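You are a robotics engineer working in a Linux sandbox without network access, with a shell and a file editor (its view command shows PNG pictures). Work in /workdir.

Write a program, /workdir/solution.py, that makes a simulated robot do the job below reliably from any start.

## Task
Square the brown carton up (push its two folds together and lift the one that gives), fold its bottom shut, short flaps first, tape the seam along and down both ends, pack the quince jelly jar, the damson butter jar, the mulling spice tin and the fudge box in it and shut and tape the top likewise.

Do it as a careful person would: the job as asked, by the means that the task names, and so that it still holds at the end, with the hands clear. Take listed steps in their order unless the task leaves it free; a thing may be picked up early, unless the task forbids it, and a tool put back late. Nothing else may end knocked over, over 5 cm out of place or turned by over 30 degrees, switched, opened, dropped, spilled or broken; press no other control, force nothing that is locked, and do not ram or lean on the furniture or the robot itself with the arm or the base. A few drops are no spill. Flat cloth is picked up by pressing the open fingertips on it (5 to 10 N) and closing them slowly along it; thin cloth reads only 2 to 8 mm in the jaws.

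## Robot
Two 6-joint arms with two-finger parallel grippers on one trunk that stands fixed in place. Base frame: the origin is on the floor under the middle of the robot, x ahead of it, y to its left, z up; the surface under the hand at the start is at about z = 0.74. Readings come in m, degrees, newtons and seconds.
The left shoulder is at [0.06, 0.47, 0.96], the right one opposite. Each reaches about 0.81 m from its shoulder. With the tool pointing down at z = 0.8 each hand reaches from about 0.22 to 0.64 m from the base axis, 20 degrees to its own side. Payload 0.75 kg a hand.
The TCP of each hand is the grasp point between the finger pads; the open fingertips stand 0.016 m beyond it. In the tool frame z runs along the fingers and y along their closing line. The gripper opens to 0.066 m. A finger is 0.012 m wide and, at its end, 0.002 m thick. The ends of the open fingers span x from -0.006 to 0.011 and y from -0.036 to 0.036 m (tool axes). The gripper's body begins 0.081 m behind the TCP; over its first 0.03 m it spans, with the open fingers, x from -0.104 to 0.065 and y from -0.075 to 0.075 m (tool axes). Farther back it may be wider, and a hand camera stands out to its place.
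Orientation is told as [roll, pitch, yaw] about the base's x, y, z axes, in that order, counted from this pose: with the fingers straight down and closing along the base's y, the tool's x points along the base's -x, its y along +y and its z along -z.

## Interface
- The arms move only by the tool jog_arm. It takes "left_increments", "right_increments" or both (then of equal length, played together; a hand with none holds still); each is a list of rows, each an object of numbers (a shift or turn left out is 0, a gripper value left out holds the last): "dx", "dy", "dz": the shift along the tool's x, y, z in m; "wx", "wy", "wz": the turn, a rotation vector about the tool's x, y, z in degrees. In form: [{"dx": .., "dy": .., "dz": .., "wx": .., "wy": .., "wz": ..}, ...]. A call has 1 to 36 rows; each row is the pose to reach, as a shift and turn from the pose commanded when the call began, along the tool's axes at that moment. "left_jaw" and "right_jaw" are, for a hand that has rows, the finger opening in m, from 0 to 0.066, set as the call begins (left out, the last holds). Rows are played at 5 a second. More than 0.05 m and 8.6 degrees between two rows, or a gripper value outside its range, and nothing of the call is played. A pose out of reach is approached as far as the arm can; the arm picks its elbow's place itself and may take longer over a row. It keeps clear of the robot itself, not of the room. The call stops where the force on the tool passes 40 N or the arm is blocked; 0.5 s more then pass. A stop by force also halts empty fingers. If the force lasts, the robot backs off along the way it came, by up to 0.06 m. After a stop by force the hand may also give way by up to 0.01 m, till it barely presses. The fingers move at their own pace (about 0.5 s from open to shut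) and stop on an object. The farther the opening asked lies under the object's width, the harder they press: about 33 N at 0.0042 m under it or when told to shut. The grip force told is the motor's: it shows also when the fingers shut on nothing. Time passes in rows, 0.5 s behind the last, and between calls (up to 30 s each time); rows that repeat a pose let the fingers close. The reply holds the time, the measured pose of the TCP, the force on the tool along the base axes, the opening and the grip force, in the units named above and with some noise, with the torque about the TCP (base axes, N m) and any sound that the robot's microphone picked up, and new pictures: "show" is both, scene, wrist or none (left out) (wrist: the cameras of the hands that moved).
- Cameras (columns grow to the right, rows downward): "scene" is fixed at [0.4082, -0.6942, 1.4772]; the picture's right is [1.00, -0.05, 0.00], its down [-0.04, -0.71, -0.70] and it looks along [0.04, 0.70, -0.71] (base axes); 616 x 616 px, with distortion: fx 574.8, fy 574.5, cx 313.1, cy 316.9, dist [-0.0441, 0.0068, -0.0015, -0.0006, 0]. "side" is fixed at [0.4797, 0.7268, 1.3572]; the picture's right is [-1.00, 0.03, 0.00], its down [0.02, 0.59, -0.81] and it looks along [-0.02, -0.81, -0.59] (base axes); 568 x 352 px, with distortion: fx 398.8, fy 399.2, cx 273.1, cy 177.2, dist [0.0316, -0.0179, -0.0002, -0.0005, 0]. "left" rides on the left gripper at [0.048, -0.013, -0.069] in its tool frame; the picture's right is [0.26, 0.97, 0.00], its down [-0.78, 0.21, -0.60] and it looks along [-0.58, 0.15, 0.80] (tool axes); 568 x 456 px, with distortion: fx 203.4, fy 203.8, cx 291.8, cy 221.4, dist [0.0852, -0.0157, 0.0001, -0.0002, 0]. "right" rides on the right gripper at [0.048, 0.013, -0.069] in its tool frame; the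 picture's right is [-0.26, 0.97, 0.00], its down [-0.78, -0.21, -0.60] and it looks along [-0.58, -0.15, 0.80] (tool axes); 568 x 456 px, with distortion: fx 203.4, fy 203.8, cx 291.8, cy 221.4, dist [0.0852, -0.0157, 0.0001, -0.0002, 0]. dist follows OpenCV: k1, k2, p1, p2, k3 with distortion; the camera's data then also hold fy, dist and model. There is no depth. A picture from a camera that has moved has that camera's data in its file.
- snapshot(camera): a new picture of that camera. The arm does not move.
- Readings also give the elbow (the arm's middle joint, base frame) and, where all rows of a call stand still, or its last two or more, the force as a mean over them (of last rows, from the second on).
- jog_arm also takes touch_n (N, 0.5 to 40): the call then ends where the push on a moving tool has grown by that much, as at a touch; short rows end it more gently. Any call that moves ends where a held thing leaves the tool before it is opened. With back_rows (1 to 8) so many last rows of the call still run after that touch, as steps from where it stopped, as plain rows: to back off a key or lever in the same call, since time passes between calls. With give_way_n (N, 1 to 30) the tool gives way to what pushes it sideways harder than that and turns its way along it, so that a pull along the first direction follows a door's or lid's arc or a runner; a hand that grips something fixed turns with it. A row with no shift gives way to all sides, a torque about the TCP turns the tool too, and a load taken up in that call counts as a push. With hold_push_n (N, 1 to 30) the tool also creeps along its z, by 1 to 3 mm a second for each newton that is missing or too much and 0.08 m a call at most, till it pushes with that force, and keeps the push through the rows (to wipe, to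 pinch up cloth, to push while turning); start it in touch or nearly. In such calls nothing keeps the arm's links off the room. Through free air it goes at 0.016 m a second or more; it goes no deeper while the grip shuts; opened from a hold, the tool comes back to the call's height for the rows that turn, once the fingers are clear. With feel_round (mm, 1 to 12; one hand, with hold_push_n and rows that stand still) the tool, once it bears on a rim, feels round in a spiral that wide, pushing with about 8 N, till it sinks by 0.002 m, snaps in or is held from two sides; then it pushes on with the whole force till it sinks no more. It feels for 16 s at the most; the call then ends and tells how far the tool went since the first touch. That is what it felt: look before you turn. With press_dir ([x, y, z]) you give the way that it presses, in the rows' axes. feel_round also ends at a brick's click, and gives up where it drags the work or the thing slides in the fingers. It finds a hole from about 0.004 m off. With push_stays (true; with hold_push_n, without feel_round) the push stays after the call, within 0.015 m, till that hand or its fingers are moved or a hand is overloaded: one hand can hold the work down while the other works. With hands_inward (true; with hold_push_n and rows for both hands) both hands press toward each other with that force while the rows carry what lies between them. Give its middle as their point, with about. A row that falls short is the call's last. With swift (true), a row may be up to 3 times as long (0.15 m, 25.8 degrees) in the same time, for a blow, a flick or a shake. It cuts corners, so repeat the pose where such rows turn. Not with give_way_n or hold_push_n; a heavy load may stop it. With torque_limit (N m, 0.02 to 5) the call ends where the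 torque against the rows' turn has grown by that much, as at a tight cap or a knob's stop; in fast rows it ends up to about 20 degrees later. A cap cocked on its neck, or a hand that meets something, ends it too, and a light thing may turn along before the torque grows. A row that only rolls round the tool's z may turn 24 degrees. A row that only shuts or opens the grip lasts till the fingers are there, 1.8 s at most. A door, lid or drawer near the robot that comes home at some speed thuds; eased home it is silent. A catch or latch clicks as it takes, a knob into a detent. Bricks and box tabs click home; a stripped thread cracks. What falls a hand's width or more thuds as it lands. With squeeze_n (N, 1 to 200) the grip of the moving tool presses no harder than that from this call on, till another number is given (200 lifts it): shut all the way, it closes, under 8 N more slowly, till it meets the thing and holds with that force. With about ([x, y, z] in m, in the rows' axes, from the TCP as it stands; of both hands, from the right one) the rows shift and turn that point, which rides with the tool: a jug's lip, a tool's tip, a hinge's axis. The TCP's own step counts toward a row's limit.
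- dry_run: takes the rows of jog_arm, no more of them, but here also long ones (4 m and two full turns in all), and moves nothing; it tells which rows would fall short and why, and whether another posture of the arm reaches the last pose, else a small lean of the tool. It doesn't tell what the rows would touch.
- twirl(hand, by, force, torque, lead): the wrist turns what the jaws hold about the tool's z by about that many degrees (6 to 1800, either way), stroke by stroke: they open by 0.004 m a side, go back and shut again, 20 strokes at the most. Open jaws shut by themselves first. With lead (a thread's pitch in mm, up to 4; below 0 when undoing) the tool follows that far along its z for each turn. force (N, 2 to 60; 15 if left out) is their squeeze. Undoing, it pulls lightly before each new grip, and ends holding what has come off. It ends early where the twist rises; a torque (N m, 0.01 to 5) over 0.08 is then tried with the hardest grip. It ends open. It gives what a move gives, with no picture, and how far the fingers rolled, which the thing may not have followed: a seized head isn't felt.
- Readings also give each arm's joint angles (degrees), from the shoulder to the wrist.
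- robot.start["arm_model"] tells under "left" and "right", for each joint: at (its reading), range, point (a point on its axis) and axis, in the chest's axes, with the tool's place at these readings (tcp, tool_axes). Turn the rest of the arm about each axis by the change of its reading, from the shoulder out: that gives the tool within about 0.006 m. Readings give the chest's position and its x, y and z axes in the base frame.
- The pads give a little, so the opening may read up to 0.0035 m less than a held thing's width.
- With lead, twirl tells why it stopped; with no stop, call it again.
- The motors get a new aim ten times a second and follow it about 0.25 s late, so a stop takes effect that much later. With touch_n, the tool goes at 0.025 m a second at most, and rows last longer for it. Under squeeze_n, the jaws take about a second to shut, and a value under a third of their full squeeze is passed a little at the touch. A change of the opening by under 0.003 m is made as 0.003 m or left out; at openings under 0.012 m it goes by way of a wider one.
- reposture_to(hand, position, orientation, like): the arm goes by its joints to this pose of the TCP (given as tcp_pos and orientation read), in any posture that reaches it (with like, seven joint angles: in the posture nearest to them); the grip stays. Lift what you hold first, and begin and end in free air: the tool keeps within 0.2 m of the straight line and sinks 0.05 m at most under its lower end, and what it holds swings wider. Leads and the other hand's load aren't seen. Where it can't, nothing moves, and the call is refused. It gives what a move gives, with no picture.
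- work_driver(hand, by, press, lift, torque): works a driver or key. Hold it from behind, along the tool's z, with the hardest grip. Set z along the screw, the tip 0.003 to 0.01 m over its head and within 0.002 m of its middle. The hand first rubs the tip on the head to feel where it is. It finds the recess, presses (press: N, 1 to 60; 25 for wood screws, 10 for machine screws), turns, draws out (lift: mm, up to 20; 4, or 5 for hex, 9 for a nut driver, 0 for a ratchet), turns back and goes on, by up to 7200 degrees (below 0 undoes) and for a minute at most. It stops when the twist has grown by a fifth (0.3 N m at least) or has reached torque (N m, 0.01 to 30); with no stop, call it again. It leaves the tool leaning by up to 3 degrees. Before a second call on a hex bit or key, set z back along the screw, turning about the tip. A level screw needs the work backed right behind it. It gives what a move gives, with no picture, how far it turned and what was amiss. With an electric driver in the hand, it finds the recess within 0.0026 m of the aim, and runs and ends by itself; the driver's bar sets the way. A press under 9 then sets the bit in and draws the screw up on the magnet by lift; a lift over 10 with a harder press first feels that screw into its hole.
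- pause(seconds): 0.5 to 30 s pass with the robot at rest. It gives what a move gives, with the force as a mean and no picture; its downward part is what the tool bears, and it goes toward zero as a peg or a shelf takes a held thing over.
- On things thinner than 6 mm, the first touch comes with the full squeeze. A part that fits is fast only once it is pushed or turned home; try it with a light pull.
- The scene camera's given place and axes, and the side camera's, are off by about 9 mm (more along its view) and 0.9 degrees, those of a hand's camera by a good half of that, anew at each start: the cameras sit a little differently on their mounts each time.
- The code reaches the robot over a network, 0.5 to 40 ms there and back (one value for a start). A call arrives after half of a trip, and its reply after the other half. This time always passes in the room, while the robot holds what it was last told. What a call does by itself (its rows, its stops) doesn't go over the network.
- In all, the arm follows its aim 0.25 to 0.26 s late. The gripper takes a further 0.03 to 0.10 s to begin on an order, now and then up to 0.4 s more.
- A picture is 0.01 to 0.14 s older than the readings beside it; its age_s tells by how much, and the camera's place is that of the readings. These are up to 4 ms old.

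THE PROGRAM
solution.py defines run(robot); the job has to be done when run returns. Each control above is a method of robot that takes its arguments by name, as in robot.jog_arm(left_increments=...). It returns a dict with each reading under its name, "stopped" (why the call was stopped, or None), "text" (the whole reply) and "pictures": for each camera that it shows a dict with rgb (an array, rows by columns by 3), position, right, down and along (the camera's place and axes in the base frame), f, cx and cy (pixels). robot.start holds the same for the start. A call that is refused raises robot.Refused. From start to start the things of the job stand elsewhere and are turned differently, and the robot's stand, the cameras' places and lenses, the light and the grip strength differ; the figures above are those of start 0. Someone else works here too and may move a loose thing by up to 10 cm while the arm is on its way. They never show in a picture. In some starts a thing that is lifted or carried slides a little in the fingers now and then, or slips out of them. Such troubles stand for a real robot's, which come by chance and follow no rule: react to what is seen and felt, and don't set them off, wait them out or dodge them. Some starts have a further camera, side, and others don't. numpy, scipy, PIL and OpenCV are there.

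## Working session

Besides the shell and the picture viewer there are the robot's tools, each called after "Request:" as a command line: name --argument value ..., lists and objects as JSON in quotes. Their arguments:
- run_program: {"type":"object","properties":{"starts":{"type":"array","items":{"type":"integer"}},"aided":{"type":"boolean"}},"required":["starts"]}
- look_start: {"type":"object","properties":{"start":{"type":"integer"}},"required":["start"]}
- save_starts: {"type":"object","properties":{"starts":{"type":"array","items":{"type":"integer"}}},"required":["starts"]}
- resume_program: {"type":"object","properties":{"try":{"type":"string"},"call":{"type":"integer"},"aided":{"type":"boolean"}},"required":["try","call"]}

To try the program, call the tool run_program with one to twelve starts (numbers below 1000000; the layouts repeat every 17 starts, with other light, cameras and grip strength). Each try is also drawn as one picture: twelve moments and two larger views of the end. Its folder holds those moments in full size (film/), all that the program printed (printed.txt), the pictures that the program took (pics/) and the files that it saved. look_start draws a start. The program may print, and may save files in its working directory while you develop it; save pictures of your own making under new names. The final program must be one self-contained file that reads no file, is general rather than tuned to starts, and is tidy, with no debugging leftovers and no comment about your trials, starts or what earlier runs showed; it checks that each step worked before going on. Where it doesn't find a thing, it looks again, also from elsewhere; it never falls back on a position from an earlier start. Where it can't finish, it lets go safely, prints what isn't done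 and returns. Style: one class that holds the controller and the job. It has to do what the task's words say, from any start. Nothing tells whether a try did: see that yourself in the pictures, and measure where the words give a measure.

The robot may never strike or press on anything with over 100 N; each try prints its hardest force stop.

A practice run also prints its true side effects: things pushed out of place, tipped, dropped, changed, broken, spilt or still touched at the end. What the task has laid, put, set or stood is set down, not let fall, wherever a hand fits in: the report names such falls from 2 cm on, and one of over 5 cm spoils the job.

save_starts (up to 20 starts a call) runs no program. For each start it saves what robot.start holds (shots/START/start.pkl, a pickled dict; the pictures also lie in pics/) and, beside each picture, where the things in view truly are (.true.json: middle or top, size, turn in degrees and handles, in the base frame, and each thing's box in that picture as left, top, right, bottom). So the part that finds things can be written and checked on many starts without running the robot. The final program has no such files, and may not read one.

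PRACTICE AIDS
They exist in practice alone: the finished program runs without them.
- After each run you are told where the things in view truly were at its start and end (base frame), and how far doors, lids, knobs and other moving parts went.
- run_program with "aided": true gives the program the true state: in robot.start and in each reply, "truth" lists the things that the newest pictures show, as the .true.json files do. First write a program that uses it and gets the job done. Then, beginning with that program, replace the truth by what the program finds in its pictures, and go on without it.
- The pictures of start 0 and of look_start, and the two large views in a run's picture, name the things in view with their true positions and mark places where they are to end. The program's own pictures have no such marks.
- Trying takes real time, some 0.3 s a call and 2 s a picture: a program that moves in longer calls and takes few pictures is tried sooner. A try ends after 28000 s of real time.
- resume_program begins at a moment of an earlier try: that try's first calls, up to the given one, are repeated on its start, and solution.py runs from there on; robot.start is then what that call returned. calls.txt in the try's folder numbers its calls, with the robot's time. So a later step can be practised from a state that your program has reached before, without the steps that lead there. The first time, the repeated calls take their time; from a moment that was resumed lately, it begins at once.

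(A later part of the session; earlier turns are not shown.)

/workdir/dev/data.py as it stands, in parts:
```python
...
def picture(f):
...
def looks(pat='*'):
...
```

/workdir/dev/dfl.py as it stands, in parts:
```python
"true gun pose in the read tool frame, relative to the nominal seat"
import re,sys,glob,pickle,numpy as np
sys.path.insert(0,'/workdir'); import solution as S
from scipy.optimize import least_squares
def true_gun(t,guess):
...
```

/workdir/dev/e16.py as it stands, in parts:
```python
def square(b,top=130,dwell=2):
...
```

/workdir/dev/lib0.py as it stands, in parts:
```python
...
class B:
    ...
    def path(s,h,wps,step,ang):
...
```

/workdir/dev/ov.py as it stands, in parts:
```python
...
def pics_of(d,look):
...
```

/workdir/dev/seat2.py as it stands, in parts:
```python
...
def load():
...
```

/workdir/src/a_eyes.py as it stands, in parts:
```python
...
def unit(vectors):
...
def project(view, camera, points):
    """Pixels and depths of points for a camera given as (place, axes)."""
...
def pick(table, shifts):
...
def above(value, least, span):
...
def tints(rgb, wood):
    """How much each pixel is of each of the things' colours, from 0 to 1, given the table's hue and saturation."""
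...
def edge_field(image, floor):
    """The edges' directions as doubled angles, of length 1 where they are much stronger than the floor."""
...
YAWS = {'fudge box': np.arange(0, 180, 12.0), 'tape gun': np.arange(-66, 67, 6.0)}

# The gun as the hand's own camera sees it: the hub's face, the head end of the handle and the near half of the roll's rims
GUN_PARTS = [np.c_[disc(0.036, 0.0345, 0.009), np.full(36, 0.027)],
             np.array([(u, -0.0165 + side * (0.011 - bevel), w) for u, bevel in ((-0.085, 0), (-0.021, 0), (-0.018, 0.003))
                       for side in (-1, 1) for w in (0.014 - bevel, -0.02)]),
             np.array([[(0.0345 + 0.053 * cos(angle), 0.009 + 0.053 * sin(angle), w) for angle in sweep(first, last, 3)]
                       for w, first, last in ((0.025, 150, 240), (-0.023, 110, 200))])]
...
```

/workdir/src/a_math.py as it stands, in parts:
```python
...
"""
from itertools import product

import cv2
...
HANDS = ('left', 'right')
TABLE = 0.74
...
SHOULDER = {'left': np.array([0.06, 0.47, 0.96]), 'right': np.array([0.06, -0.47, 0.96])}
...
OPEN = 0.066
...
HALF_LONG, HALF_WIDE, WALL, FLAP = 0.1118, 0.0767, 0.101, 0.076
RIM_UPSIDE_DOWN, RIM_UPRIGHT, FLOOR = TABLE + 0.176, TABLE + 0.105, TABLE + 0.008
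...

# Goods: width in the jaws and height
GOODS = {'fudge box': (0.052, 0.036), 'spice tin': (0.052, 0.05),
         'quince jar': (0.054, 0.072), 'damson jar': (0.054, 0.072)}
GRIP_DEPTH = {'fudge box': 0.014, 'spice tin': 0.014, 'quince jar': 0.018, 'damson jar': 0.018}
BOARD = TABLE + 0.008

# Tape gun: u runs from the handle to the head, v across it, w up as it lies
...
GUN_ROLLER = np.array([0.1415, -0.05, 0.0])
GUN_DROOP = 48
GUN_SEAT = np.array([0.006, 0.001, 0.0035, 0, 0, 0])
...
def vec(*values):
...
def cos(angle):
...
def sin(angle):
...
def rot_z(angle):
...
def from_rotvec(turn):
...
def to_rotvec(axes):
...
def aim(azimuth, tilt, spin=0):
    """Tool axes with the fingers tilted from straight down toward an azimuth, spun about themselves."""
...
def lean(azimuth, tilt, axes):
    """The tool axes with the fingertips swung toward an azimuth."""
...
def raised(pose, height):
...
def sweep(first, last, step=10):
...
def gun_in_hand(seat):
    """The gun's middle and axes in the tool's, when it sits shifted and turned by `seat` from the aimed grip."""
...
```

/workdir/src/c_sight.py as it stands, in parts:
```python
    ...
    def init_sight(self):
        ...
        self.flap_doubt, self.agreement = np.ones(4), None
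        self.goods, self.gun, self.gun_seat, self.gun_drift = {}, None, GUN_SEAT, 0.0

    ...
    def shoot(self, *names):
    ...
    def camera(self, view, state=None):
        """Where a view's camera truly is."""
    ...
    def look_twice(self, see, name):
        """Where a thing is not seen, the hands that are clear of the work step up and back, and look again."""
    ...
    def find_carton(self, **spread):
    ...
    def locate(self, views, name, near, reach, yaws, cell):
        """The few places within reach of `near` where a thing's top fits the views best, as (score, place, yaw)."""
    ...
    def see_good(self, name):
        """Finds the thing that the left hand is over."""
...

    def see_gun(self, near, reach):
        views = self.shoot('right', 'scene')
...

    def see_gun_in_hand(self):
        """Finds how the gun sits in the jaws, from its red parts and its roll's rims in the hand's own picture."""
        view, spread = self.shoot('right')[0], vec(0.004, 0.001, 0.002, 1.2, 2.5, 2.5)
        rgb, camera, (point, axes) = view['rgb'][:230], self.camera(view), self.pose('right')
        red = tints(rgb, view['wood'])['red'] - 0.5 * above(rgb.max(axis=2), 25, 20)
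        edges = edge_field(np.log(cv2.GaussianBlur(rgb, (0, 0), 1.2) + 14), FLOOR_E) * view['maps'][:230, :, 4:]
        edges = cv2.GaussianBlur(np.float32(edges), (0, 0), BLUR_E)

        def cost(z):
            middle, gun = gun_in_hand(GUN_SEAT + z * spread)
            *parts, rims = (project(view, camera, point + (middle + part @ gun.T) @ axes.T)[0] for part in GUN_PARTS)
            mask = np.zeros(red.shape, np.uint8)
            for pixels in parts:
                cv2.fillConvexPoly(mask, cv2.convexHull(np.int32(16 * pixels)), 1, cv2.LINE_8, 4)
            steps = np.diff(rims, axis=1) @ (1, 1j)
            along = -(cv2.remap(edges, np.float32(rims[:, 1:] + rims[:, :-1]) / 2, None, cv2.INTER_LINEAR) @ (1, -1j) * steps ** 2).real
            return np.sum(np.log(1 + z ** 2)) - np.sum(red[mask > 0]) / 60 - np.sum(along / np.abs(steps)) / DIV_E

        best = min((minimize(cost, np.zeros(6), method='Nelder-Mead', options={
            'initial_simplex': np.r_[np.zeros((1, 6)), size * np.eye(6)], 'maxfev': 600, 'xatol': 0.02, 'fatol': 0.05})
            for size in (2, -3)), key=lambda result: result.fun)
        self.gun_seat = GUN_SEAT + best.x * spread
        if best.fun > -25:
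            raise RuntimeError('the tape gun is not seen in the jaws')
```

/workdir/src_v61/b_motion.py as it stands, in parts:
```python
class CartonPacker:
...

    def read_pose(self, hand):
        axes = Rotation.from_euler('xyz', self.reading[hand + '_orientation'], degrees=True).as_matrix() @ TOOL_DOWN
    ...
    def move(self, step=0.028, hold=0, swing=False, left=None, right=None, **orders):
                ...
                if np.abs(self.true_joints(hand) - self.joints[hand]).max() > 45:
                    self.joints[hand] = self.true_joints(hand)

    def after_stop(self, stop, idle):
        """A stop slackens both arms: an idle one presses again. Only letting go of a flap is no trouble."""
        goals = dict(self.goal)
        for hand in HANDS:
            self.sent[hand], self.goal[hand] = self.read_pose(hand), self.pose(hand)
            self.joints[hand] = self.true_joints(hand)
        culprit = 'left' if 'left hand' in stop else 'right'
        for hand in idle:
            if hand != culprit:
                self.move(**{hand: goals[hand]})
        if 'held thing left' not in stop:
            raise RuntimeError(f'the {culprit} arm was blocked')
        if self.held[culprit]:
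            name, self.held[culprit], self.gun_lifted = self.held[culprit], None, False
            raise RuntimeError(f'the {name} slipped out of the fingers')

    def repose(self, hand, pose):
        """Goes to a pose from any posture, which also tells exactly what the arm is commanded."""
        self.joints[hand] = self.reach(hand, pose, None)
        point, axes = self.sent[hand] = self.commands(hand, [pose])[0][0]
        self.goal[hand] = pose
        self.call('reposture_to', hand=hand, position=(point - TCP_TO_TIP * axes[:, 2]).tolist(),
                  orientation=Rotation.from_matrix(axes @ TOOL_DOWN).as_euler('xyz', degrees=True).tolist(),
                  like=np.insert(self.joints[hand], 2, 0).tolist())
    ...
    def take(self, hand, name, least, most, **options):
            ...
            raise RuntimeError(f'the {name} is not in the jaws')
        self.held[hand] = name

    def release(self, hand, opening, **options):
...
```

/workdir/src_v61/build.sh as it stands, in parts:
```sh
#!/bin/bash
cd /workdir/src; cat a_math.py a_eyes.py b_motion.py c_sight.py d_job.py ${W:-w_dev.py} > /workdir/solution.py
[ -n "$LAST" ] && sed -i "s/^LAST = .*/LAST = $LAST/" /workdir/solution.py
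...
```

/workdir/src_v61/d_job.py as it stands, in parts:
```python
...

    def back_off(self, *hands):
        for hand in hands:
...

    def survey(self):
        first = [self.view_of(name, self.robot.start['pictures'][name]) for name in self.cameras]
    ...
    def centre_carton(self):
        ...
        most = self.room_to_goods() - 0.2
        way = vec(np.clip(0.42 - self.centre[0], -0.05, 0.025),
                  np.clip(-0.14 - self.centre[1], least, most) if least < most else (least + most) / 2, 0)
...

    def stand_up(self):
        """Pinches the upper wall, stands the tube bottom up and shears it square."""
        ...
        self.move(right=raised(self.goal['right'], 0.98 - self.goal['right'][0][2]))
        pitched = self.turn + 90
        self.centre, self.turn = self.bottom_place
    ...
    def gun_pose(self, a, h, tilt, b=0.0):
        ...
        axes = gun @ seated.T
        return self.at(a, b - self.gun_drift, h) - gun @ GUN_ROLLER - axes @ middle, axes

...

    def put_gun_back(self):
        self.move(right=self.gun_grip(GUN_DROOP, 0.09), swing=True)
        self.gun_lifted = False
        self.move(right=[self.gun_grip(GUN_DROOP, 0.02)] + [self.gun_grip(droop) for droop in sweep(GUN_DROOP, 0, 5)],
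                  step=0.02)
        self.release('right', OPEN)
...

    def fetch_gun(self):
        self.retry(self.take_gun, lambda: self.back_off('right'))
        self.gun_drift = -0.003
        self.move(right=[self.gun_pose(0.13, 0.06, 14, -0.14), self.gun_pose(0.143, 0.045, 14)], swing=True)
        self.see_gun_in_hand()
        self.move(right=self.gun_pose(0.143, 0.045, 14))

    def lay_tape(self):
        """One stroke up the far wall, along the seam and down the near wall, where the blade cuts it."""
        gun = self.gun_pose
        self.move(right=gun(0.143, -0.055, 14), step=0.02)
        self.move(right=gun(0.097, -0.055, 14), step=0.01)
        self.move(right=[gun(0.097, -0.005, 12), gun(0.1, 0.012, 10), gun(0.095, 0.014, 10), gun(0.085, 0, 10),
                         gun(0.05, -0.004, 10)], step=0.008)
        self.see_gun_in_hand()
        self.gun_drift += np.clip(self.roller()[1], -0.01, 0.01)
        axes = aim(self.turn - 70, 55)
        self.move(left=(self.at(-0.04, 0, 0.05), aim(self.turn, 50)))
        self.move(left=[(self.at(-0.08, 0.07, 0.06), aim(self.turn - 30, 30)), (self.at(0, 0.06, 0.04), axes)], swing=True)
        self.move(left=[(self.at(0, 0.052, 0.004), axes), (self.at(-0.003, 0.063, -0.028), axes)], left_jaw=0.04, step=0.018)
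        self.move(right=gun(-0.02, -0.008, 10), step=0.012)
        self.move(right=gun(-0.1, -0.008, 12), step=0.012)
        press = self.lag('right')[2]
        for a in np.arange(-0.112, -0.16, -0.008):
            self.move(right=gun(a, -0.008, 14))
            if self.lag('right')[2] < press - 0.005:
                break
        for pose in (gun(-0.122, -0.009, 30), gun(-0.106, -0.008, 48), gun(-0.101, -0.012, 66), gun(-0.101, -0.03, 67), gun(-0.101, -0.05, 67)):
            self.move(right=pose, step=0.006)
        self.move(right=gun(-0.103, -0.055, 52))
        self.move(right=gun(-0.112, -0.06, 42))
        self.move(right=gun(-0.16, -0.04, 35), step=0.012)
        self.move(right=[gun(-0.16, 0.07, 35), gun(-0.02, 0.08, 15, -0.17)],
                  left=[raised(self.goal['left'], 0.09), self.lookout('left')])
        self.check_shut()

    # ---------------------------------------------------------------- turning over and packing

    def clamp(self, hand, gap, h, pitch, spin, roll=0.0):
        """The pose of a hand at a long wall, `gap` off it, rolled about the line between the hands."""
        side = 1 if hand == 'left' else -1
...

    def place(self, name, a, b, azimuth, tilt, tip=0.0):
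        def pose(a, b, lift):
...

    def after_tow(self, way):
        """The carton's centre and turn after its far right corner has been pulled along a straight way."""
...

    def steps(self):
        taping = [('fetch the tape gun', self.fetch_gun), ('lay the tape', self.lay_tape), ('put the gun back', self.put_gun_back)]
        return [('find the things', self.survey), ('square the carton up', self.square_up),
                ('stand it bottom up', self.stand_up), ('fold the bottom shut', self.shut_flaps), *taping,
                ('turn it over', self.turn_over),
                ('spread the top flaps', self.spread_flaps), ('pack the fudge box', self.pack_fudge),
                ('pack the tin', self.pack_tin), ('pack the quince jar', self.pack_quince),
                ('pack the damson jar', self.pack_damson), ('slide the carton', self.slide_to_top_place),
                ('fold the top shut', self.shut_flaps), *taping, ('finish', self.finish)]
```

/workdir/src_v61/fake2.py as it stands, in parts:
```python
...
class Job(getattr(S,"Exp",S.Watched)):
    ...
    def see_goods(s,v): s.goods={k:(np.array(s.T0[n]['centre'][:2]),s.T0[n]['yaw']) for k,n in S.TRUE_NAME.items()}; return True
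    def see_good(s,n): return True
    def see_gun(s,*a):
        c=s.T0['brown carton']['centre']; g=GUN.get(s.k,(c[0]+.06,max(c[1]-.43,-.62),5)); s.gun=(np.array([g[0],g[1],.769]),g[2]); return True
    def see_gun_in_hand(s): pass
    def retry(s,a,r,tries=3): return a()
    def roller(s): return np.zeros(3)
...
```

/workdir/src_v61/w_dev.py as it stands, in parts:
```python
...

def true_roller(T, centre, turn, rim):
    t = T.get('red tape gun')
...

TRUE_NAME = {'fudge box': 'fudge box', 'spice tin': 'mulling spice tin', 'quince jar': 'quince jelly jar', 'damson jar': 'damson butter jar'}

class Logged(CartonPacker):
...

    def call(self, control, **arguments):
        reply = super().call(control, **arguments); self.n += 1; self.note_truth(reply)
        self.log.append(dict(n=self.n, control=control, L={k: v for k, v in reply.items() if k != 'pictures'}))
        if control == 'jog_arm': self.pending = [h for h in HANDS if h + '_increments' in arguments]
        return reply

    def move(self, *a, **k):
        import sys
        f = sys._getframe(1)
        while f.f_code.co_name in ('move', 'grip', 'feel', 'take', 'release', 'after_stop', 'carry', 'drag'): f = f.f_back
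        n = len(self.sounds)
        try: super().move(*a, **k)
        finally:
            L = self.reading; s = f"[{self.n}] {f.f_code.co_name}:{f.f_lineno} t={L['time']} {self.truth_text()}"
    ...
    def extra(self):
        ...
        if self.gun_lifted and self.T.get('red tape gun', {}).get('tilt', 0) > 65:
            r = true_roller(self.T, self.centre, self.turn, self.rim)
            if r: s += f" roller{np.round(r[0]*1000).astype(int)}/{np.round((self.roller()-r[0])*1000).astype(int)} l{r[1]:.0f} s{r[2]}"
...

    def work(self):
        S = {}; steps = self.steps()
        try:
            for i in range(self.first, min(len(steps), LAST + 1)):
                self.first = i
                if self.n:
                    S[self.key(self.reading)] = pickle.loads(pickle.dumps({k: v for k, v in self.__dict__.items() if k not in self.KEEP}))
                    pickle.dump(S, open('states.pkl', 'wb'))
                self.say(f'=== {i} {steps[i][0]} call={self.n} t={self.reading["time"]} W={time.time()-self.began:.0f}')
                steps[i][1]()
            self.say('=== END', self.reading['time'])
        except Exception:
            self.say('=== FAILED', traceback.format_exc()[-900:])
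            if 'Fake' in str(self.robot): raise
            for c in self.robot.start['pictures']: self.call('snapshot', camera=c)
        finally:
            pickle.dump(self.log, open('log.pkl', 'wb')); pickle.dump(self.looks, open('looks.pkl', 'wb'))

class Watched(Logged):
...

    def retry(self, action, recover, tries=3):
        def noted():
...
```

```bash
cd /workdir/src; python3 - <<'EOF'
from ed import *
# ---- sight
s=open('c_sight.py').read(); i=s.index("    def see_gun_in_hand(self):")
open('c_sight.py','w').write(s[:i]+'''    def see_gun_in_hand(self):
        """Finds how the gun sits in the jaws, from its red parts and its roll's rims in the hand's own picture."""
        view, spread = self.shoot('right')[0], vec(0.004, 0.001, 0.002, 1.2, 2.5, 2.5)
        rgb, camera, (point, axes) = view['rgb'][:230], self.camera(view), self.pose('right')
        red = tints(rgb, view['wood'])['red'] - 0.5 * above(rgb.max(axis=2), 25, 20)
        edges = edge_field(np.log(cv2.GaussianBlur(rgb, (0, 0), 1.2) + 14), 0.03) * view['maps'][:230, :, 4:]
        edges = cv2.GaussianBlur(np.float32(edges), (0, 0), 2)

        def cost(z):
            middle, gun = gun_in_hand(GUN_SEAT + z * spread)
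            *parts, rims = (project(view, camera, point + (middle + part @ gun.T) @ axes.T)[0] for part in GUN_PARTS)
            mask = np.zeros(red.shape, np.uint8)
            for pixels in parts:
                cv2.fillConvexPoly(mask, cv2.convexHull(np.int32(16 * pixels)), 1, cv2.LINE_8, 4)
            found = cv2.remap(edges, np.float32(rims[:, 1:] + rims[:, :-1]) / 2, None, cv2.INTER_LINEAR) @ (1, -1j)
            across = 1j * unit(np.diff(rims, axis=1)) @ (1, 1j)
            return np.sum(np.log(1 + z ** 2)) - np.sum(red[mask > 0]) / 60 - np.sum(found * across ** 2).real

        starts = ((np.zeros(6), 2), (np.zeros(6), -3), ((self.gun_seat - GUN_SEAT) / spread, 1))
        best = min((minimize(cost, start, method='Nelder-Mead', options={
            'initial_simplex': start + np.r_[np.zeros((1, 6)), size * np.eye(6)], 'maxfev': 600, 'xatol': 0.02, 'fatol': 0.05})
            for start, size in starts), key=lambda result: result.fun)
        if best.fun > -50:
            raise RuntimeError('the tape gun is not seen in the jaws')
        self.gun_seat = GUN_SEAT + best.x * spread
''')
sub('c_sight.py', "self.goods, self.gun, self.gun_seat, self.gun_drift = {}, None, GUN_SEAT, 0.0", "self.goods, self.gun, self.gun_seat = {}, None, GUN_SEAT")
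s=open('a_eyes.py').read(); i=s.index('             np.array([[(0.0345 + 0.053')
open('a_eyes.py','w').write(s[:i]+'''             np.array([[(0.0345 + 0.051 * cos(angle), 0.009 + 0.051 * sin(angle), w) for angle in np.linspace(first, first + 65, 31)]
                       for w, first in ((0.026, 150), (-0.023, 130))])]
''')
sub('a_eyes.py', "and the near half of the roll's rims", "and arcs of the roll's two rims")

# ---- motion
sub('b_motion.py', """        self.gun_lifted = False
        self.sounds = []
""", """        self.taken_at = dict(self.goal)
        self.slackened = set()
        self.gun_lifted = False
        self.rips = 0
""")
between('b_motion.py', "    def call(self", "    def read_pose", '''    def call(self, control, **arguments):
        """Calls the robot, and counts the rips with which tape has come off the roll since it last parted."""
        try:
            reply = getattr(self.robot, control)(**arguments)
        except self.robot.Refused as refusal:
            raise RuntimeError(f'the robot refused a move ({refusal})') from refusal
        self.reading = {**self.reading, 'stopped': None, **reply}
        for line in reply.get('text', '').splitlines():
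            for sound in re.findall(r'\\b(rip|snap)\\b', line) if line.startswith('heard') else ():
                self.rips = self.rips + 1 if sound == 'rip' else 0
        return reply

''')
sub('a_math.py', "from itertools import product\n", "import re\nfrom itertools import product\n")
sub('b_motion.py', """                    self.joints[hand] = self.true_joints(hand)

    def after_stop""", """                    self.joints[hand] = self.true_joints(hand)
        for hand in self.slackened.intersection(paths) if swing else ():
            self.repose(hand, self.goal[hand])

    def after_stop""")
between('b_motion.py', "    def after_stop", "    def repose", '''    def after_stop(self, stop, idle):
        """A stop slackens both arms: an idle one presses again. What an idle hand loses is missed later."""
        goals, self.slackened = dict(self.goal), set(HANDS)
        for hand in HANDS:
            self.sent[hand], self.goal[hand] = self.read_pose(hand), self.pose(hand)
            self.joints[hand] = self.true_joints(hand)
        culprit = 'left' if 'left hand' in stop else 'right'
        for hand in idle:
            if hand != culprit:
                self.move(**{hand: goals[hand]})
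        if 'held thing left' not in stop:
            raise RuntimeError(f'the {culprit} arm was blocked')
        name, self.held[culprit] = self.held[culprit], None
        self.gun_lifted = self.gun_lifted and name != 'tape gun'
        if name and culprit not in idle:
            raise RuntimeError(f'the {name} slipped out of the fingers')

''')
sub('b_motion.py', """        self.goal[hand] = pose
        self.call('reposture_to'""", """        self.goal[hand] = pose
        self.slackened.discard(hand)
        self.call('reposture_to'""")
sub('b_motion.py', "        self.held[hand] = name\n", "        self.held[hand], self.taken_at[hand] = name, self.goal[hand]\n")

# ---- job
between('d_job.py', "    def back_off(self", "    def survey", '''    def back_off(self, hand):
        """Takes a hand straight up from the work; it opens first unless it holds something."""
        if not self.held[hand]:
            self.grip(hand, OPEN, squeeze_n=200)
        pose = self.pose(hand)
        self.move(**{hand: raised(pose, np.clip(0.96 - pose[0][2], 0.02, 0.14))})

''')
sub('d_job.py', "-0.05, 0.025)", "-0.05, 0.02)")
between('d_job.py', "    def stand_up(self):", "        pitched = self.turn + 90", '''    def on_roof(self, along, tilt, height):
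        """The right hand's pose with the fingers round the lying tube's upper wall."""
        return (self.flat(along, -2 * HALF_WIDE * cos(self.opening) + 0.01,
                          TABLE + 0.005 + 2 * HALF_WIDE * sin(self.opening) + height), aim(self.turn, tilt, -90))

    def lift_tube(self):
        self.move(right=self.on_roof(-0.15, 50, 0.1), right_jaw=OPEN, swing=True)
        self.find_carton(shift=0.004, turn=1.5, shear=2)
        self.move(right=[self.on_roof(-0.145, 56, 0.012), self.on_roof(-0.1, 60, 0.012)], step=0.02)
        self.centre[0] = max(self.centre[0], 0.375)
        self.move(right=[self.on_roof(-0.06, 70, 0.012), self.on_roof(-0.033, 85, 0.008)], step=0.016)
        self.take('right', 'carton', 0.001, 0.008)
        self.move(right=raised(self.goal['right'], 0.98 - self.goal['right'][0][2]))

    def leave_tube(self):
        """Draws the open fingers out of the lying tube and looks for it again."""
        self.release('right', OPEN)
        height = max(0.012, self.pose('right')[0][2] - self.on_roof(0, 0, 0)[0][2])
        self.move(right=[self.on_roof(-0.1, 60, height), self.on_roof(-0.145, 56, height), self.on_roof(-0.15, 50, 0.12)])
        self.find_carton(shift=0.02, turn=8, shear=8)

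    def stand_up(self):
        """Pinches the upper wall, stands the tube bottom up and shears it square."""
        self.retry(self.lift_tube, self.leave_tube)
''')
sub('d_job.py', "self.at(a, b - self.gun_drift, h)", "self.at(a, b, h)")
between('d_job.py', "    def put_gun_back(self):", "    # ---------------------------------------------------------------- turning over", '''    def fetch_gun(self):
        self.retry(self.take_gun, self.drop_gun_grip)

    def drop_gun_grip(self):
        """After trouble the gun is laid down, to be taken afresh."""
        if self.gun_lifted:
            self.lay_gun_down()
        self.release('right', OPEN, squeeze_n=200)
        self.back_off('right')

    def lay_gun_down(self):
        if self.gun_lifted:
            self.move(right=self.gun_grip(GUN_DROOP, 0.09), swing=True)
            self.gun_lifted = False
            self.move(right=[self.gun_grip(GUN_DROOP, 0.02)] + [self.gun_grip(droop) for droop in sweep(GUN_DROOP, 0, 5)],
                      step=0.02)
        self.release('right', OPEN)

    def put_gun_back(self):
        self.retry(self.lay_gun_down, lambda: self.back_off('right'))
        self.move(right=[self.gun_grip(0, 0.07), self.over_gun()], swing=True)
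        self.find_gun()

    def lay_tape(self):
        self.retry(self.stroke, self.break_off_stroke)
        self.lift_gun(left=[raised(self.goal['left'], 0.09), self.lookout('left')])
        if self.rips:
            raise RuntimeError('the tape has not parted')
        self.check_shut()

    def stroke(self):
        """Lays one strip: up the far wall, along the seam and down the near wall."""
        if not self.gun_lifted:
            self.fetch_gun()
        self.move(right=[self.gun_pose(0.13, 0.06, 14, -0.14), self.gun_pose(0.143, 0.045, 14)], swing=True)
        self.see_gun_in_hand()
        self.rips = 0
        self.tape_far_wall()
        self.tape_seam()
        self.tape_near_wall()

    def lift_gun(self, **other_hand):
        """Takes the gun off the carton and aside, which parts a tape that is not yet cut."""
        a, _, h = self.roller()
        a, tilt = (-0.16, 38) if a < -0.11 else (0.143 if a > 0.11 else a, 14)
        self.move(right=self.gun_pose(a, h + 0.015, tilt), step=0.012)
        self.move(right=[self.gun_pose(a, 0.07, tilt), self.gun_pose(-0.02, 0.08, 15, -0.17)], **other_hand)

    def break_off_stroke(self):
        if self.gun_lifted:
            self.lift_gun()
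        else:
            self.back_off('right')
        self.find_carton(shear=1.5)

    def tape_far_wall(self):
        """The handle stands upright at first, or the gun's side plate would meet the rim before the roller meets the wall."""
        self.move(right=[self.gun_pose(0.143, h, 14, 0.003) for h in (0.045, -0.055)], step=0.02)
        self.move(right=self.gun_pose(0.118, -0.055, 9, 0.003), step=0.01)
        for a in (0.1, 0.094, 0.088):
            self.move(right=self.gun_pose(a, -0.055, 3, 0.003), step=0.006, hold=1)
            if self.rips:
                break
        for h, tilt in ((-0.045, 4), (-0.035, 6), (-0.025, 8), (-0.015, 10), (-0.005, 12)):
            self.move(right=self.gun_pose(min(a, 0.094), h, tilt, 0.003), step=0.004)
        if self.rips < 2:
            raise RuntimeError('the tape did not take on the far wall')

    def tape_seam(self):
        """Rolls over the far edge, and along the seam till the roller drops off the near edge."""
        before = self.rips
        self.move(right=[self.gun_pose(a, h, 10, 0.002) for a, h in ((0.1, 0.012), (0.095, 0.014), (0.085, 0), (0.05, -0.004))],
                  step=0.008)
        if self.rips <= before:
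            raise RuntimeError('the tape did not take on the seam')
        self.see_gun_in_hand()
        b = 0.003 - np.clip(self.roller()[1], -0.01, 0.01)
        self.hold_beside_seam()
        self.move(right=[self.gun_pose(-0.02, -0.008, 10, b), self.gun_pose(-0.1, -0.008, 12, b + 0.003)], step=0.012)
        press = self.lag('right')[2]
        for a in np.arange(-0.112, -0.16, -0.008):
            self.move(right=self.gun_pose(a, -0.008, 14, b + 0.005))
            if self.lag('right')[2] < press - 0.005:
                break
        if self.rips < before + 3:
            raise RuntimeError('the tape ran off the seam')

    def hold_beside_seam(self):
        """The left hand makes way for the gun and holds the carton down by its left edge."""
        axes = aim(self.turn - 70, 55)
        if np.linalg.norm(to_rotvec(axes.T @ self.goal['left'][1])) > 30:
            self.move(left=(self.at(-0.04, 0, 0.05), aim(self.turn, 50)))
            self.move(left=[(self.at(-0.08, 0.07, 0.06), aim(self.turn - 30, 30)), (self.at(0, 0.06, 0.04), axes)], swing=True)
            self.move(left=[(self.at(0, 0.052, 0.004), axes), (self.at(-0.003, 0.063, -0.028), axes)], left_jaw=0.04, step=0.018)

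    def tape_near_wall(self):
        """Each rip tells of 2 cm laid. The gun turns in the jaws as it is tilted and pressed, so it is seen anew for each press."""
        def pose(a, h, tilt=64):
            return self.gun_pose(a, h, tilt, 0.005)

        self.move(right=[pose(-0.135, -0.004, 30), pose(-0.14, 0.002, 60)], step=0.012)
        before = self.rips
        for attempt in range(3):
            self.see_gun_in_hand()
            laid = self.rips
            h = 0.004 * attempt - 0.003 - 0.02 * max(laid - before, 0)
            self.move(right=pose(-0.135, h), step=0.012)
            for a in (-0.115, -0.109, -0.104, -0.099, -0.094):
                self.move(right=pose(a, h), step=0.005, hold=1)
                if self.rips != laid or self.lag('right') @ rot_z(self.turn)[:, 0] < -0.012:
                    break
            for h in sweep(h, -0.046, 0.009)[1:] if self.rips > laid else ():
                self.move(right=pose(a + 0.002, h), step=0.0035)
            if self.rips - before >= 3:
                break
            self.move(right=pose(-0.135, h), step=0.012)
        if self.rips - before < 2:
            raise RuntimeError('the tape did not take on the near wall')
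        self.cut_tape(pose, a, h)

    def cut_tape(self, pose, a, h):
        """Rocks the gun back till its blade bites."""
        for tilt in (50, 42):
            if self.rips:
                self.move(right=pose(a, h, tilt), hold=1)

''')
between('d_job.py', "    def place(self", "    def after_tow", '''    def place(self, name, a, b, azimuth, tilt, tip):
        def pose(a, b, lift):
            axes = lean(self.turn, tip * np.clip((0.14 - lift) / 0.05, 0, 1), aim(self.turn + azimuth, tilt))
            height = FLOOR - self.rim + GOODS[name][1] - GRIP_DEPTH[name] + 0.026 * sin(tip) + lift
            return self.at(a, b, height), lean(self.turn - 90, np.interp(lift, (0.02, 0.1), (0, 10)), axes)

        lane = SHOULDER['left'][1] - np.sqrt(0.595 ** 2 - (self.centre[0] - 0.06) ** 2)
        self.shift_sideways(lane - 0.008, lane + 0.012)
        self.check_held(name)
        self.move(left=pose(0, 0.14, 0.165), swing=True)
        self.find_carton(shift=0.005, turn=2, shear=1)
        way = [pose(a * 0.3, 0.06, 0.145), pose(a * 0.6, b * 0.4 + 0.01, 0.105), pose(a, b, 0.05)]
        self.move(left=way, step=0.02)
        self.move(left=pose(a, b, 0.004), step=0.012)
        self.check_held(name)
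        if self.lag('left')[2] > 0.017:
            raise RuntimeError(f'the {name} does not go down to the floor of the carton')
        self.release('left', 0.063)
        del self.goods[name]
        self.move(left=way[::-1] + [pose(0, 0.14, 0.165)])
        self.find_carton(shift=0.005, turn=2, shear=1)

    def check_held(self, name):
        if self.held['left'] != name or self.width('left') < 0.036:
            self.held['left'] = None
            raise RuntimeError(f'the {name} slipped out of the fingers')

    def pack(self, name, a, b, azimuth, tilt, tip=0.0):
        """Sets a thing down at a, b in the carton, the fingers tilted toward an azimuth and tipped toward the far wall."""
        def attempt():
            if name in self.goods:
                if not self.held['left']:
                    self.pick(name, tilt)
                self.place(name, a, b, azimuth, tilt, tip)

        self.retry(attempt, lambda: self.back_off('left'), 4)

''')
between('d_job.py', "    def steps(self):", "                ('fold the top shut'", '''    def steps(self):
        taping = [('fetch the tape gun', self.fetch_gun), ('tape the seam', self.lay_tape), ('put the gun back', self.put_gun_back)]
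        packing = [(f'pack the {name}', partial(self.pack, name, *place)) for name, place in PACKING.items()]
        return [('find the things', self.survey), ('square the carton up', self.square_up),
                ('stand it bottom up', self.stand_up), ('fold the bottom shut', self.shut_flaps), *taping,
                ('turn it over', self.turn_over), ('spread the top flaps', self.spread_flaps), *packing,
                ('slide the carton', self.slide_to_top_place),
''')
sub('a_math.py', "import re\n", "import re\nfrom functools import partial\n")
sub('a_math.py', "BOARD = TABLE + 0.008\n", """PACKING = {'fudge box': (0.055, -0.018, -90, 11, 22), 'spice tin': (-0.005, -0.035, -90, 15),
           'quince jar': (-0.005, 0.032, -90, 3), 'damson jar': (-0.066, 0.0, -180, 10)}
BOARD = TABLE + 0.008
""")
sub('a_math.py', "# Goods: width in the jaws and height", "# Goods: width in the jaws and height, depth of the grip, and place and way of the hand in the carton")
open('d_job.py','a').write('''
    def set_down(self, hand):
        """Puts down what a hand holds: the gun and the goods where they came from, the carton where it is."""
        name = self.held[hand]
        if name == 'tape gun':
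            if self.gun_lifted and abs(self.roller()[1]) < 0.1:
                self.lift_gun()
            self.lay_gun_down()
        elif name in GOODS:
            self.back_off(hand)
            self.move(**{hand: raised(self.taken_at[hand], 0.16)}, swing=True)
            self.move(**{hand: raised(self.taken_at[hand], 0.002)}, step=0.015)
        elif name == 'carton':
            self.feel({hand: vec(0, 0, -0.008)}, 20)
        self.held[hand] = None

    def let_go(self):
        for hand in HANDS[::-1]:
            try:
                self.set_down(hand)
                self.back_off(hand)
            except RuntimeError as trouble:
                print(f'The {hand} hand is not clear, as {trouble}.')
''')
open('z_final.py','w').write('''
    def work(self):
        steps = self.steps()
        for number, (name, step) in enumerate(steps):
            try:
                step()
            except Exception as trouble:
                print(f'Could not {name}, as {trouble}.')
                print('Not done:', ', '.join(name for name, _ in steps[number:]))
                self.let_go()
                return
        print('The carton is packed, shut and taped.')


def run(robot):
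    CartonPacker(robot).work()
''')

# ---- dev wrapper
between('w_dev.py', "def true_roller", "TRUE_NAME", '''def true_roller(T, centre, turn, rim, guess):
    from scipy.optimize import least_squares
    t = T.get('red tape gun')
    if not t or 'handles' not in t: return None
    d = np.subtract(t['handles'][0], t['centre'])
    def res(r):
        G = guess @ from_rotvec(r)
        return np.r_[(G @ [-.093, -.0165, 0] - d) * 2000, (np.degrees(np.arccos(G[2, 2])) - t['tilt']) / .3, ((np.degrees(np.arctan2(G[1, 0], G[0, 0])) - t['yaw'] + 180) % 360 - 180) * np.hypot(G[0, 0], G[1, 0]) / .4, r / 15]
    G = guess @ from_rotvec(least_squares(res, np.zeros(3)).x); M = rot_z(turn); g = M.T @ G
    return (t['centre'] + G @ GUN_ROLLER - vec(*centre, rim)) @ M, np.degrees(np.arctan2(g[0, 0], -g[2, 0])), round(np.degrees(np.arcsin(g[0, 2])))


''')
sub('w_dev.py', "true_roller(self.T, self.centre, self.turn, self.rim)", "true_roller(self.T, self.centre, self.turn, self.rim, self.pose('right')[1] @ gun_in_hand(self.gun_seat)[1])")
sub('w_dev.py', """l{r[1]:.0f} s{r[2]}\"""", """l{r[1]:.0f} k{r[2]}\"""")
sub('w_dev.py', "self.T = {}; self.first = 0", "self.T = {}; self.first = 0; self.sounds = []")
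sub('w_dev.py', "self.n += 1; self.note_truth(reply)\n", "self.n += 1; self.note_truth(reply)\n        self.sounds += [x.strip() for line in reply.get('text', '').splitlines() if line.startswith('heard:') for x in line[6:].split(',')]\n")
sub('w_dev.py', "            for c in self.robot.start['pictures']: self.call('snapshot', camera=c)\n", "            for c in self.robot.start['pictures']: self.call('snapshot', camera=c)\n            self.let_go()\n")
sub('fake2.py', "    def roller(s): return np.zeros(3)\n", "")
sub('fake2.py', "            s.t+=n*.2+.55\n", """            s.t+=n*.2+.55
            if s.first in (5,16) and 'right_increments' in a:
                r=s.roller(); f=sys._getframe(1)
                while f.f_code.co_name=='move': f=f.f_back
                s.rips=0 if f.f_code.co_name=='lift_gun' else s.rips+(abs(r[0])<.107 and r[2]<.02)+3*(f.f_code.co_name=='tape_seam')
""")
EOF
bash build.sh; cd /workdir/src; FROM=0 python3 fake2.py 2>&1 | cut -c1-170
```

```text
0 ok 532; 1 ok 506; 2 ok 554; 3 ok 531; 4 ok 520; 5 ok 523; 6 ok 489; 7 ok 499; 8 ok 533; 9 ok 548; 10 ok 545; 11 ok 488; 12 ok 547; 13 ok 548; 14 ok 522; 15 ok 490; 16 o
1 push_folds 1006 left quince jar : 11:8
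1 push_folds 1006 right gun : 5:12 11:12
1 push_folds 1007 left quince jar : 11:8
1 push_folds 1007 right gun : 4:11 5:6 11:7 12:8
1 push_folds 1011 left quince jar : 11:8
1 push_folds 1011 right gun : 4:12 5:7 11:8 12:9
1 push_folds 1012 right gun : 4:15 5:9 11:9 12:11
1 push_folds 1014 right gun : 5:11 11:13
1 push_folds 1020 right gun : 4:12 5:7 11:8 12:9
3 fold_right_flap 1223 right fast joint : 17 layouts, worst (1, -24)
3 fold_short_flaps 1184 hands : 17 layouts, worst (0, 15)
3 hold_seam 1248 hands : 17 layouts, worst (0, 28)
3 trap_short_flaps 1141 left platform : 13 layouts, worst (1, 20)
7 roll_over 1498 right gun : 4:13
9 pick 1556 left platform : 6:9
9 take 571 left platform : 6:9
10 pick 1556 left leaflet : 15:6
10 pick 1556 left quince jar : 7 layouts, worst (11, 8)
10 pick 1558 left leaflet : 15:14
10 take 571 left leaflet : 15:6
10 take 571 left quince jar : 7 layouts, worst (11, 8)
14 fold_right_flap 1223 right fast joint : 17 layouts, worst (0, -25)
14 fold_right_flap 1223 right platform : 17 layouts, worst (1, 14)
14 fold_right_flap 1226 right platform : 13 layouts, worst (1, 19)
14 fold_short_flaps 1175 left platform : 17 layouts, worst (0, 13)
14 fold_short_flaps 1184 hands : 17 layouts, worst (0, 15)
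14 trap_short_flaps 1141 hands : 17 layouts, worst (1, 19)
16 hold_beside_seam 1406 hands : 0:29 2:29 7:29 14:29
16 lift_gun 1360 left fast joint : 17 layouts, worst (0, -21)
```

```bash
cd /workdir/src; python3 - <<'EOF'
from ed import *
between('d_job.py', "    def tape_near_wall(self):", "    # ---------------------------------------------------------------- turning over", '''    def on_near_wall(self, a, h, tilt=64):
        return self.gun_pose(a, h, tilt, 0.005)

    def tape_near_wall(self):
        """Each rip tells of 2 cm laid. The gun turns in the jaws as it tilts and presses, so it is seen anew for each press."""
        self.move(right=[self.on_near_wall(-0.135, -0.004, 30), self.on_near_wall(-0.14, 0.002, 60)], step=0.012)
        before, laid = self.rips, 0
        for attempt in range(3):
            self.see_gun_in_hand()
            first = 0.004 * attempt - 0.003 - 0.02 * laid
            a = self.press_near_wall(first)
            for h in sweep(first, -0.05, 0.009):
                self.move(right=self.on_near_wall(a, h), step=0.0035)
                laid = max(laid, self.rips - before)
                if laid in (0, 3) or self.rips < before:
                    break
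            if laid > 2 or self.rips < before:
                break
            self.move(right=self.on_near_wall(-0.135, h), step=0.012)
        if laid < 2:
            raise RuntimeError('the tape did not take on the near wall')
        self.cut_tape(a, h)

    def press_near_wall(self, h):
        """Presses the roller in till the tape takes, but not so hard that the carton slides; gives the a to roll down at."""
        before = self.rips
        self.move(right=self.on_near_wall(-0.135, h), step=0.012)
        for a in (-0.115, -0.109, -0.104, -0.099, -0.094):
            self.move(right=self.on_near_wall(a, h), step=0.005, hold=1)
            if self.rips != before or self.lag('right') @ rot_z(self.turn)[:, 0] < -0.012:
                break
        return a + 0.002

    def cut_tape(self, a, h):
        """Rocks the gun back till its blade bites."""
        for tilt in (50, 42):
            if self.rips:
                self.move(right=self.on_near_wall(a, h, tilt), hold=1)

''')
sub('fake2.py', "    def see_gun_in_hand(s): pass\n", "    def see_gun_in_hand(s): s.gun_seat=S.GUN_SEAT+np.r_[0,0,0,eval(os.environ.get('SEAT','0,0,0'))]*(s.first in (5,16) and s.roller()[0]<-.12)\n")
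sub('fake2.py', "s.rips+(abs(r[0])<.107 and r[2]<.02)", "s.rips+(abs(r[0])<.107 and r[2]<.02 and (r[0]>0 or r[2]<-.04 or f.f_code.co_name=='press_near_wall' or -.025<r[2]<-.019))")
EOF
bash build.sh; SEAT=-2,7,8 FROM=5 python3 fake2.py 2>&1 | grep -E "^(5|16|0 )" | cut -c1-170
cat > /workdir/dev/inside.py <<'EOF'
import sys,pickle,glob,numpy as np
from ov import pics_of
from PIL import Image
sys.path.insert(0,'/workdir'); import solution as S
for d in sorted(glob.glob('/workdir/runs/'+sys.argv[1])):
    K=pickle.load(open(d+'/looks.pkl','rb')); o=[]
    for st,name in zip(range(9,13),S.GOODS):
        for l in [l for l in K if l['step']==st and l['at'][0]=='place'][-2:]:
            j=S.CartonPacker.__new__(S.CartonPacker); j.__dict__.update(pickle.loads(l['me'])); j.reading=l['L']; P=pics_of(d,l)
            views=[j.view_of(c,{**l['pics'][c],'rgb':np.array(Image.open(P[c]).convert('RGB'))}) for c in P if c in sys.argv[2]]
            a,b=S.PACKING[name][:2]; s,p,y=j.locate(views,name,j.at(a,b,0)[:2],.026,S.YAWS.get(name,[0.]),.002)[0]; t=l['T'].get(S.TRUE_NAME[name])
            o.append(f"{s:.2f}"+(f"({np.linalg.norm(p-t['centre'][:2])*1000:.0f})" if t else ''))
    print(d[-3:],' '.join(o))
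EOF
cd ../dev; python3 inside.py "060_*" left
```

```text
0 ok 556; 1 ok 531; 2 ok 578; 3 ok 555; 4 ok 544; 5 ok 547; 6 ok 513; 7 ok 523; 8 ok 557; 9 ok 572; 10 ok 568; 11 ok 511; 12 ok 571; 13 ok 572; 14 ok 546; 15 ok 513; 16 o
16 hold_beside_seam 1406 hands : 0:29 2:29 7:29 14:29
16 lift_gun 1360 left fast joint : 17 layouts, worst (0, -21)
16 tape_near_wall 1421 right platform : 17 layouts, worst (0, 20)
16 tape_near_wall 1427 right platform : 17 layouts, worst (0, 20)
102 0.43(165) 1.12(5) 0.72(147) 1.77(9) 0.62(87) 1.73(6) 0.51(135) 1.78(5)
103 0.43(189) 0.54(6) 0.67(197) 1.56(12) 0.50(122) 1.55(10) 0.46(129) 1.82(4)
104 0.13(188) 0.48(8) 0.69(152) 1.51(8) 0.57(121) 1.35(8) 0.46(133) 1.66(3)
105 0.54(190) 0.87(8) 0.72(169) 1.76(7) 0.56(118) 1.55(6) 0.44(135) 1.61(4)
106 0.47(183) 0.93(3) 0.72(162) 1.79(4) 0.68(111) 1.48(6) 0.49(133) 1.72(3)
107 0.45(175) 1.01(4) 0.78(165) 1.83(9) 0.59(104) 1.23(8) 0.49(137) 1.75(5)
109 0.15(190) 0.52(6) 0.61(202) 1.39(11) 0.55(128) 1.48(11) 0.33(136) 1.68(7)
111 0.59(191) 0.79(3) 0.60(184) 1.85(8) 0.55(118) 1.47(5) 0.38(139) 1.79(1)
113 0.45(180) 0.54(5) 0.58(178) 1.58(10) 0.57(98) 1.45(8) 0.49(142) 1.78(4)
115 0.50(172) 1.02(4) 0.76(158) 1.88(9) 0.65(102) 1.33(6) 0.50(135) 1.77(2)
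117 0.61(164) 1.13(6) 0.62(143) 1.53(9) 0.54(86) 1.64(7) 0.54(132) 1.71(3)
118 0.32(189) 0.82(3) 0.78(198) 1.58(10) 0.63(116) 1.38(8) 0.44(134) 1.79(3)
```

```bash
cd /workdir/src; python3 - <<'EOF'
from ed import *
sub('c_sight.py', "    def see_gun(self, near, reach):", '''    def see_packed(self, name, a, b):
        """Whether the left hand sees the thing's top at its place in the carton."""
        score = self.locate(self.shoot('left'), name, self.at(a, b, 0)[:2], 0.026, YAWS.get(name, [0.0]), 0.002)[0][0]
        return score

    def see_gun(self, near, reach):''')
sub('d_job.py', """        del self.goods[name]
        self.move(left=way[::-1] + [pose(0, 0.14, 0.165)])
""", """        self.move(left=way[::-1])
        self.look_twice(lambda: self.see_packed(name, a, b), name)
        del self.goods[name]
        self.move(left=pose(0, 0.14, 0.165))
""")
sub('w_dev.py', "    def retry(self, action", '''    def see_packed(self, name, a, b):
        r = super().see_packed(name, a, b); self.say(f'   packed#{len(self.looks)-1}', name, r); return True

    def retry(self, action''')
sub('fake2.py', "    def see_good(s,n): return True\n", "    def see_good(s,n): return True\n    def see_packed(s,*a): return True\n")
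EOF
bash build.sh; FROM=99 python3 fake2.py 0 13
```

```text
0 ok 558; 13 ok 573; 
```

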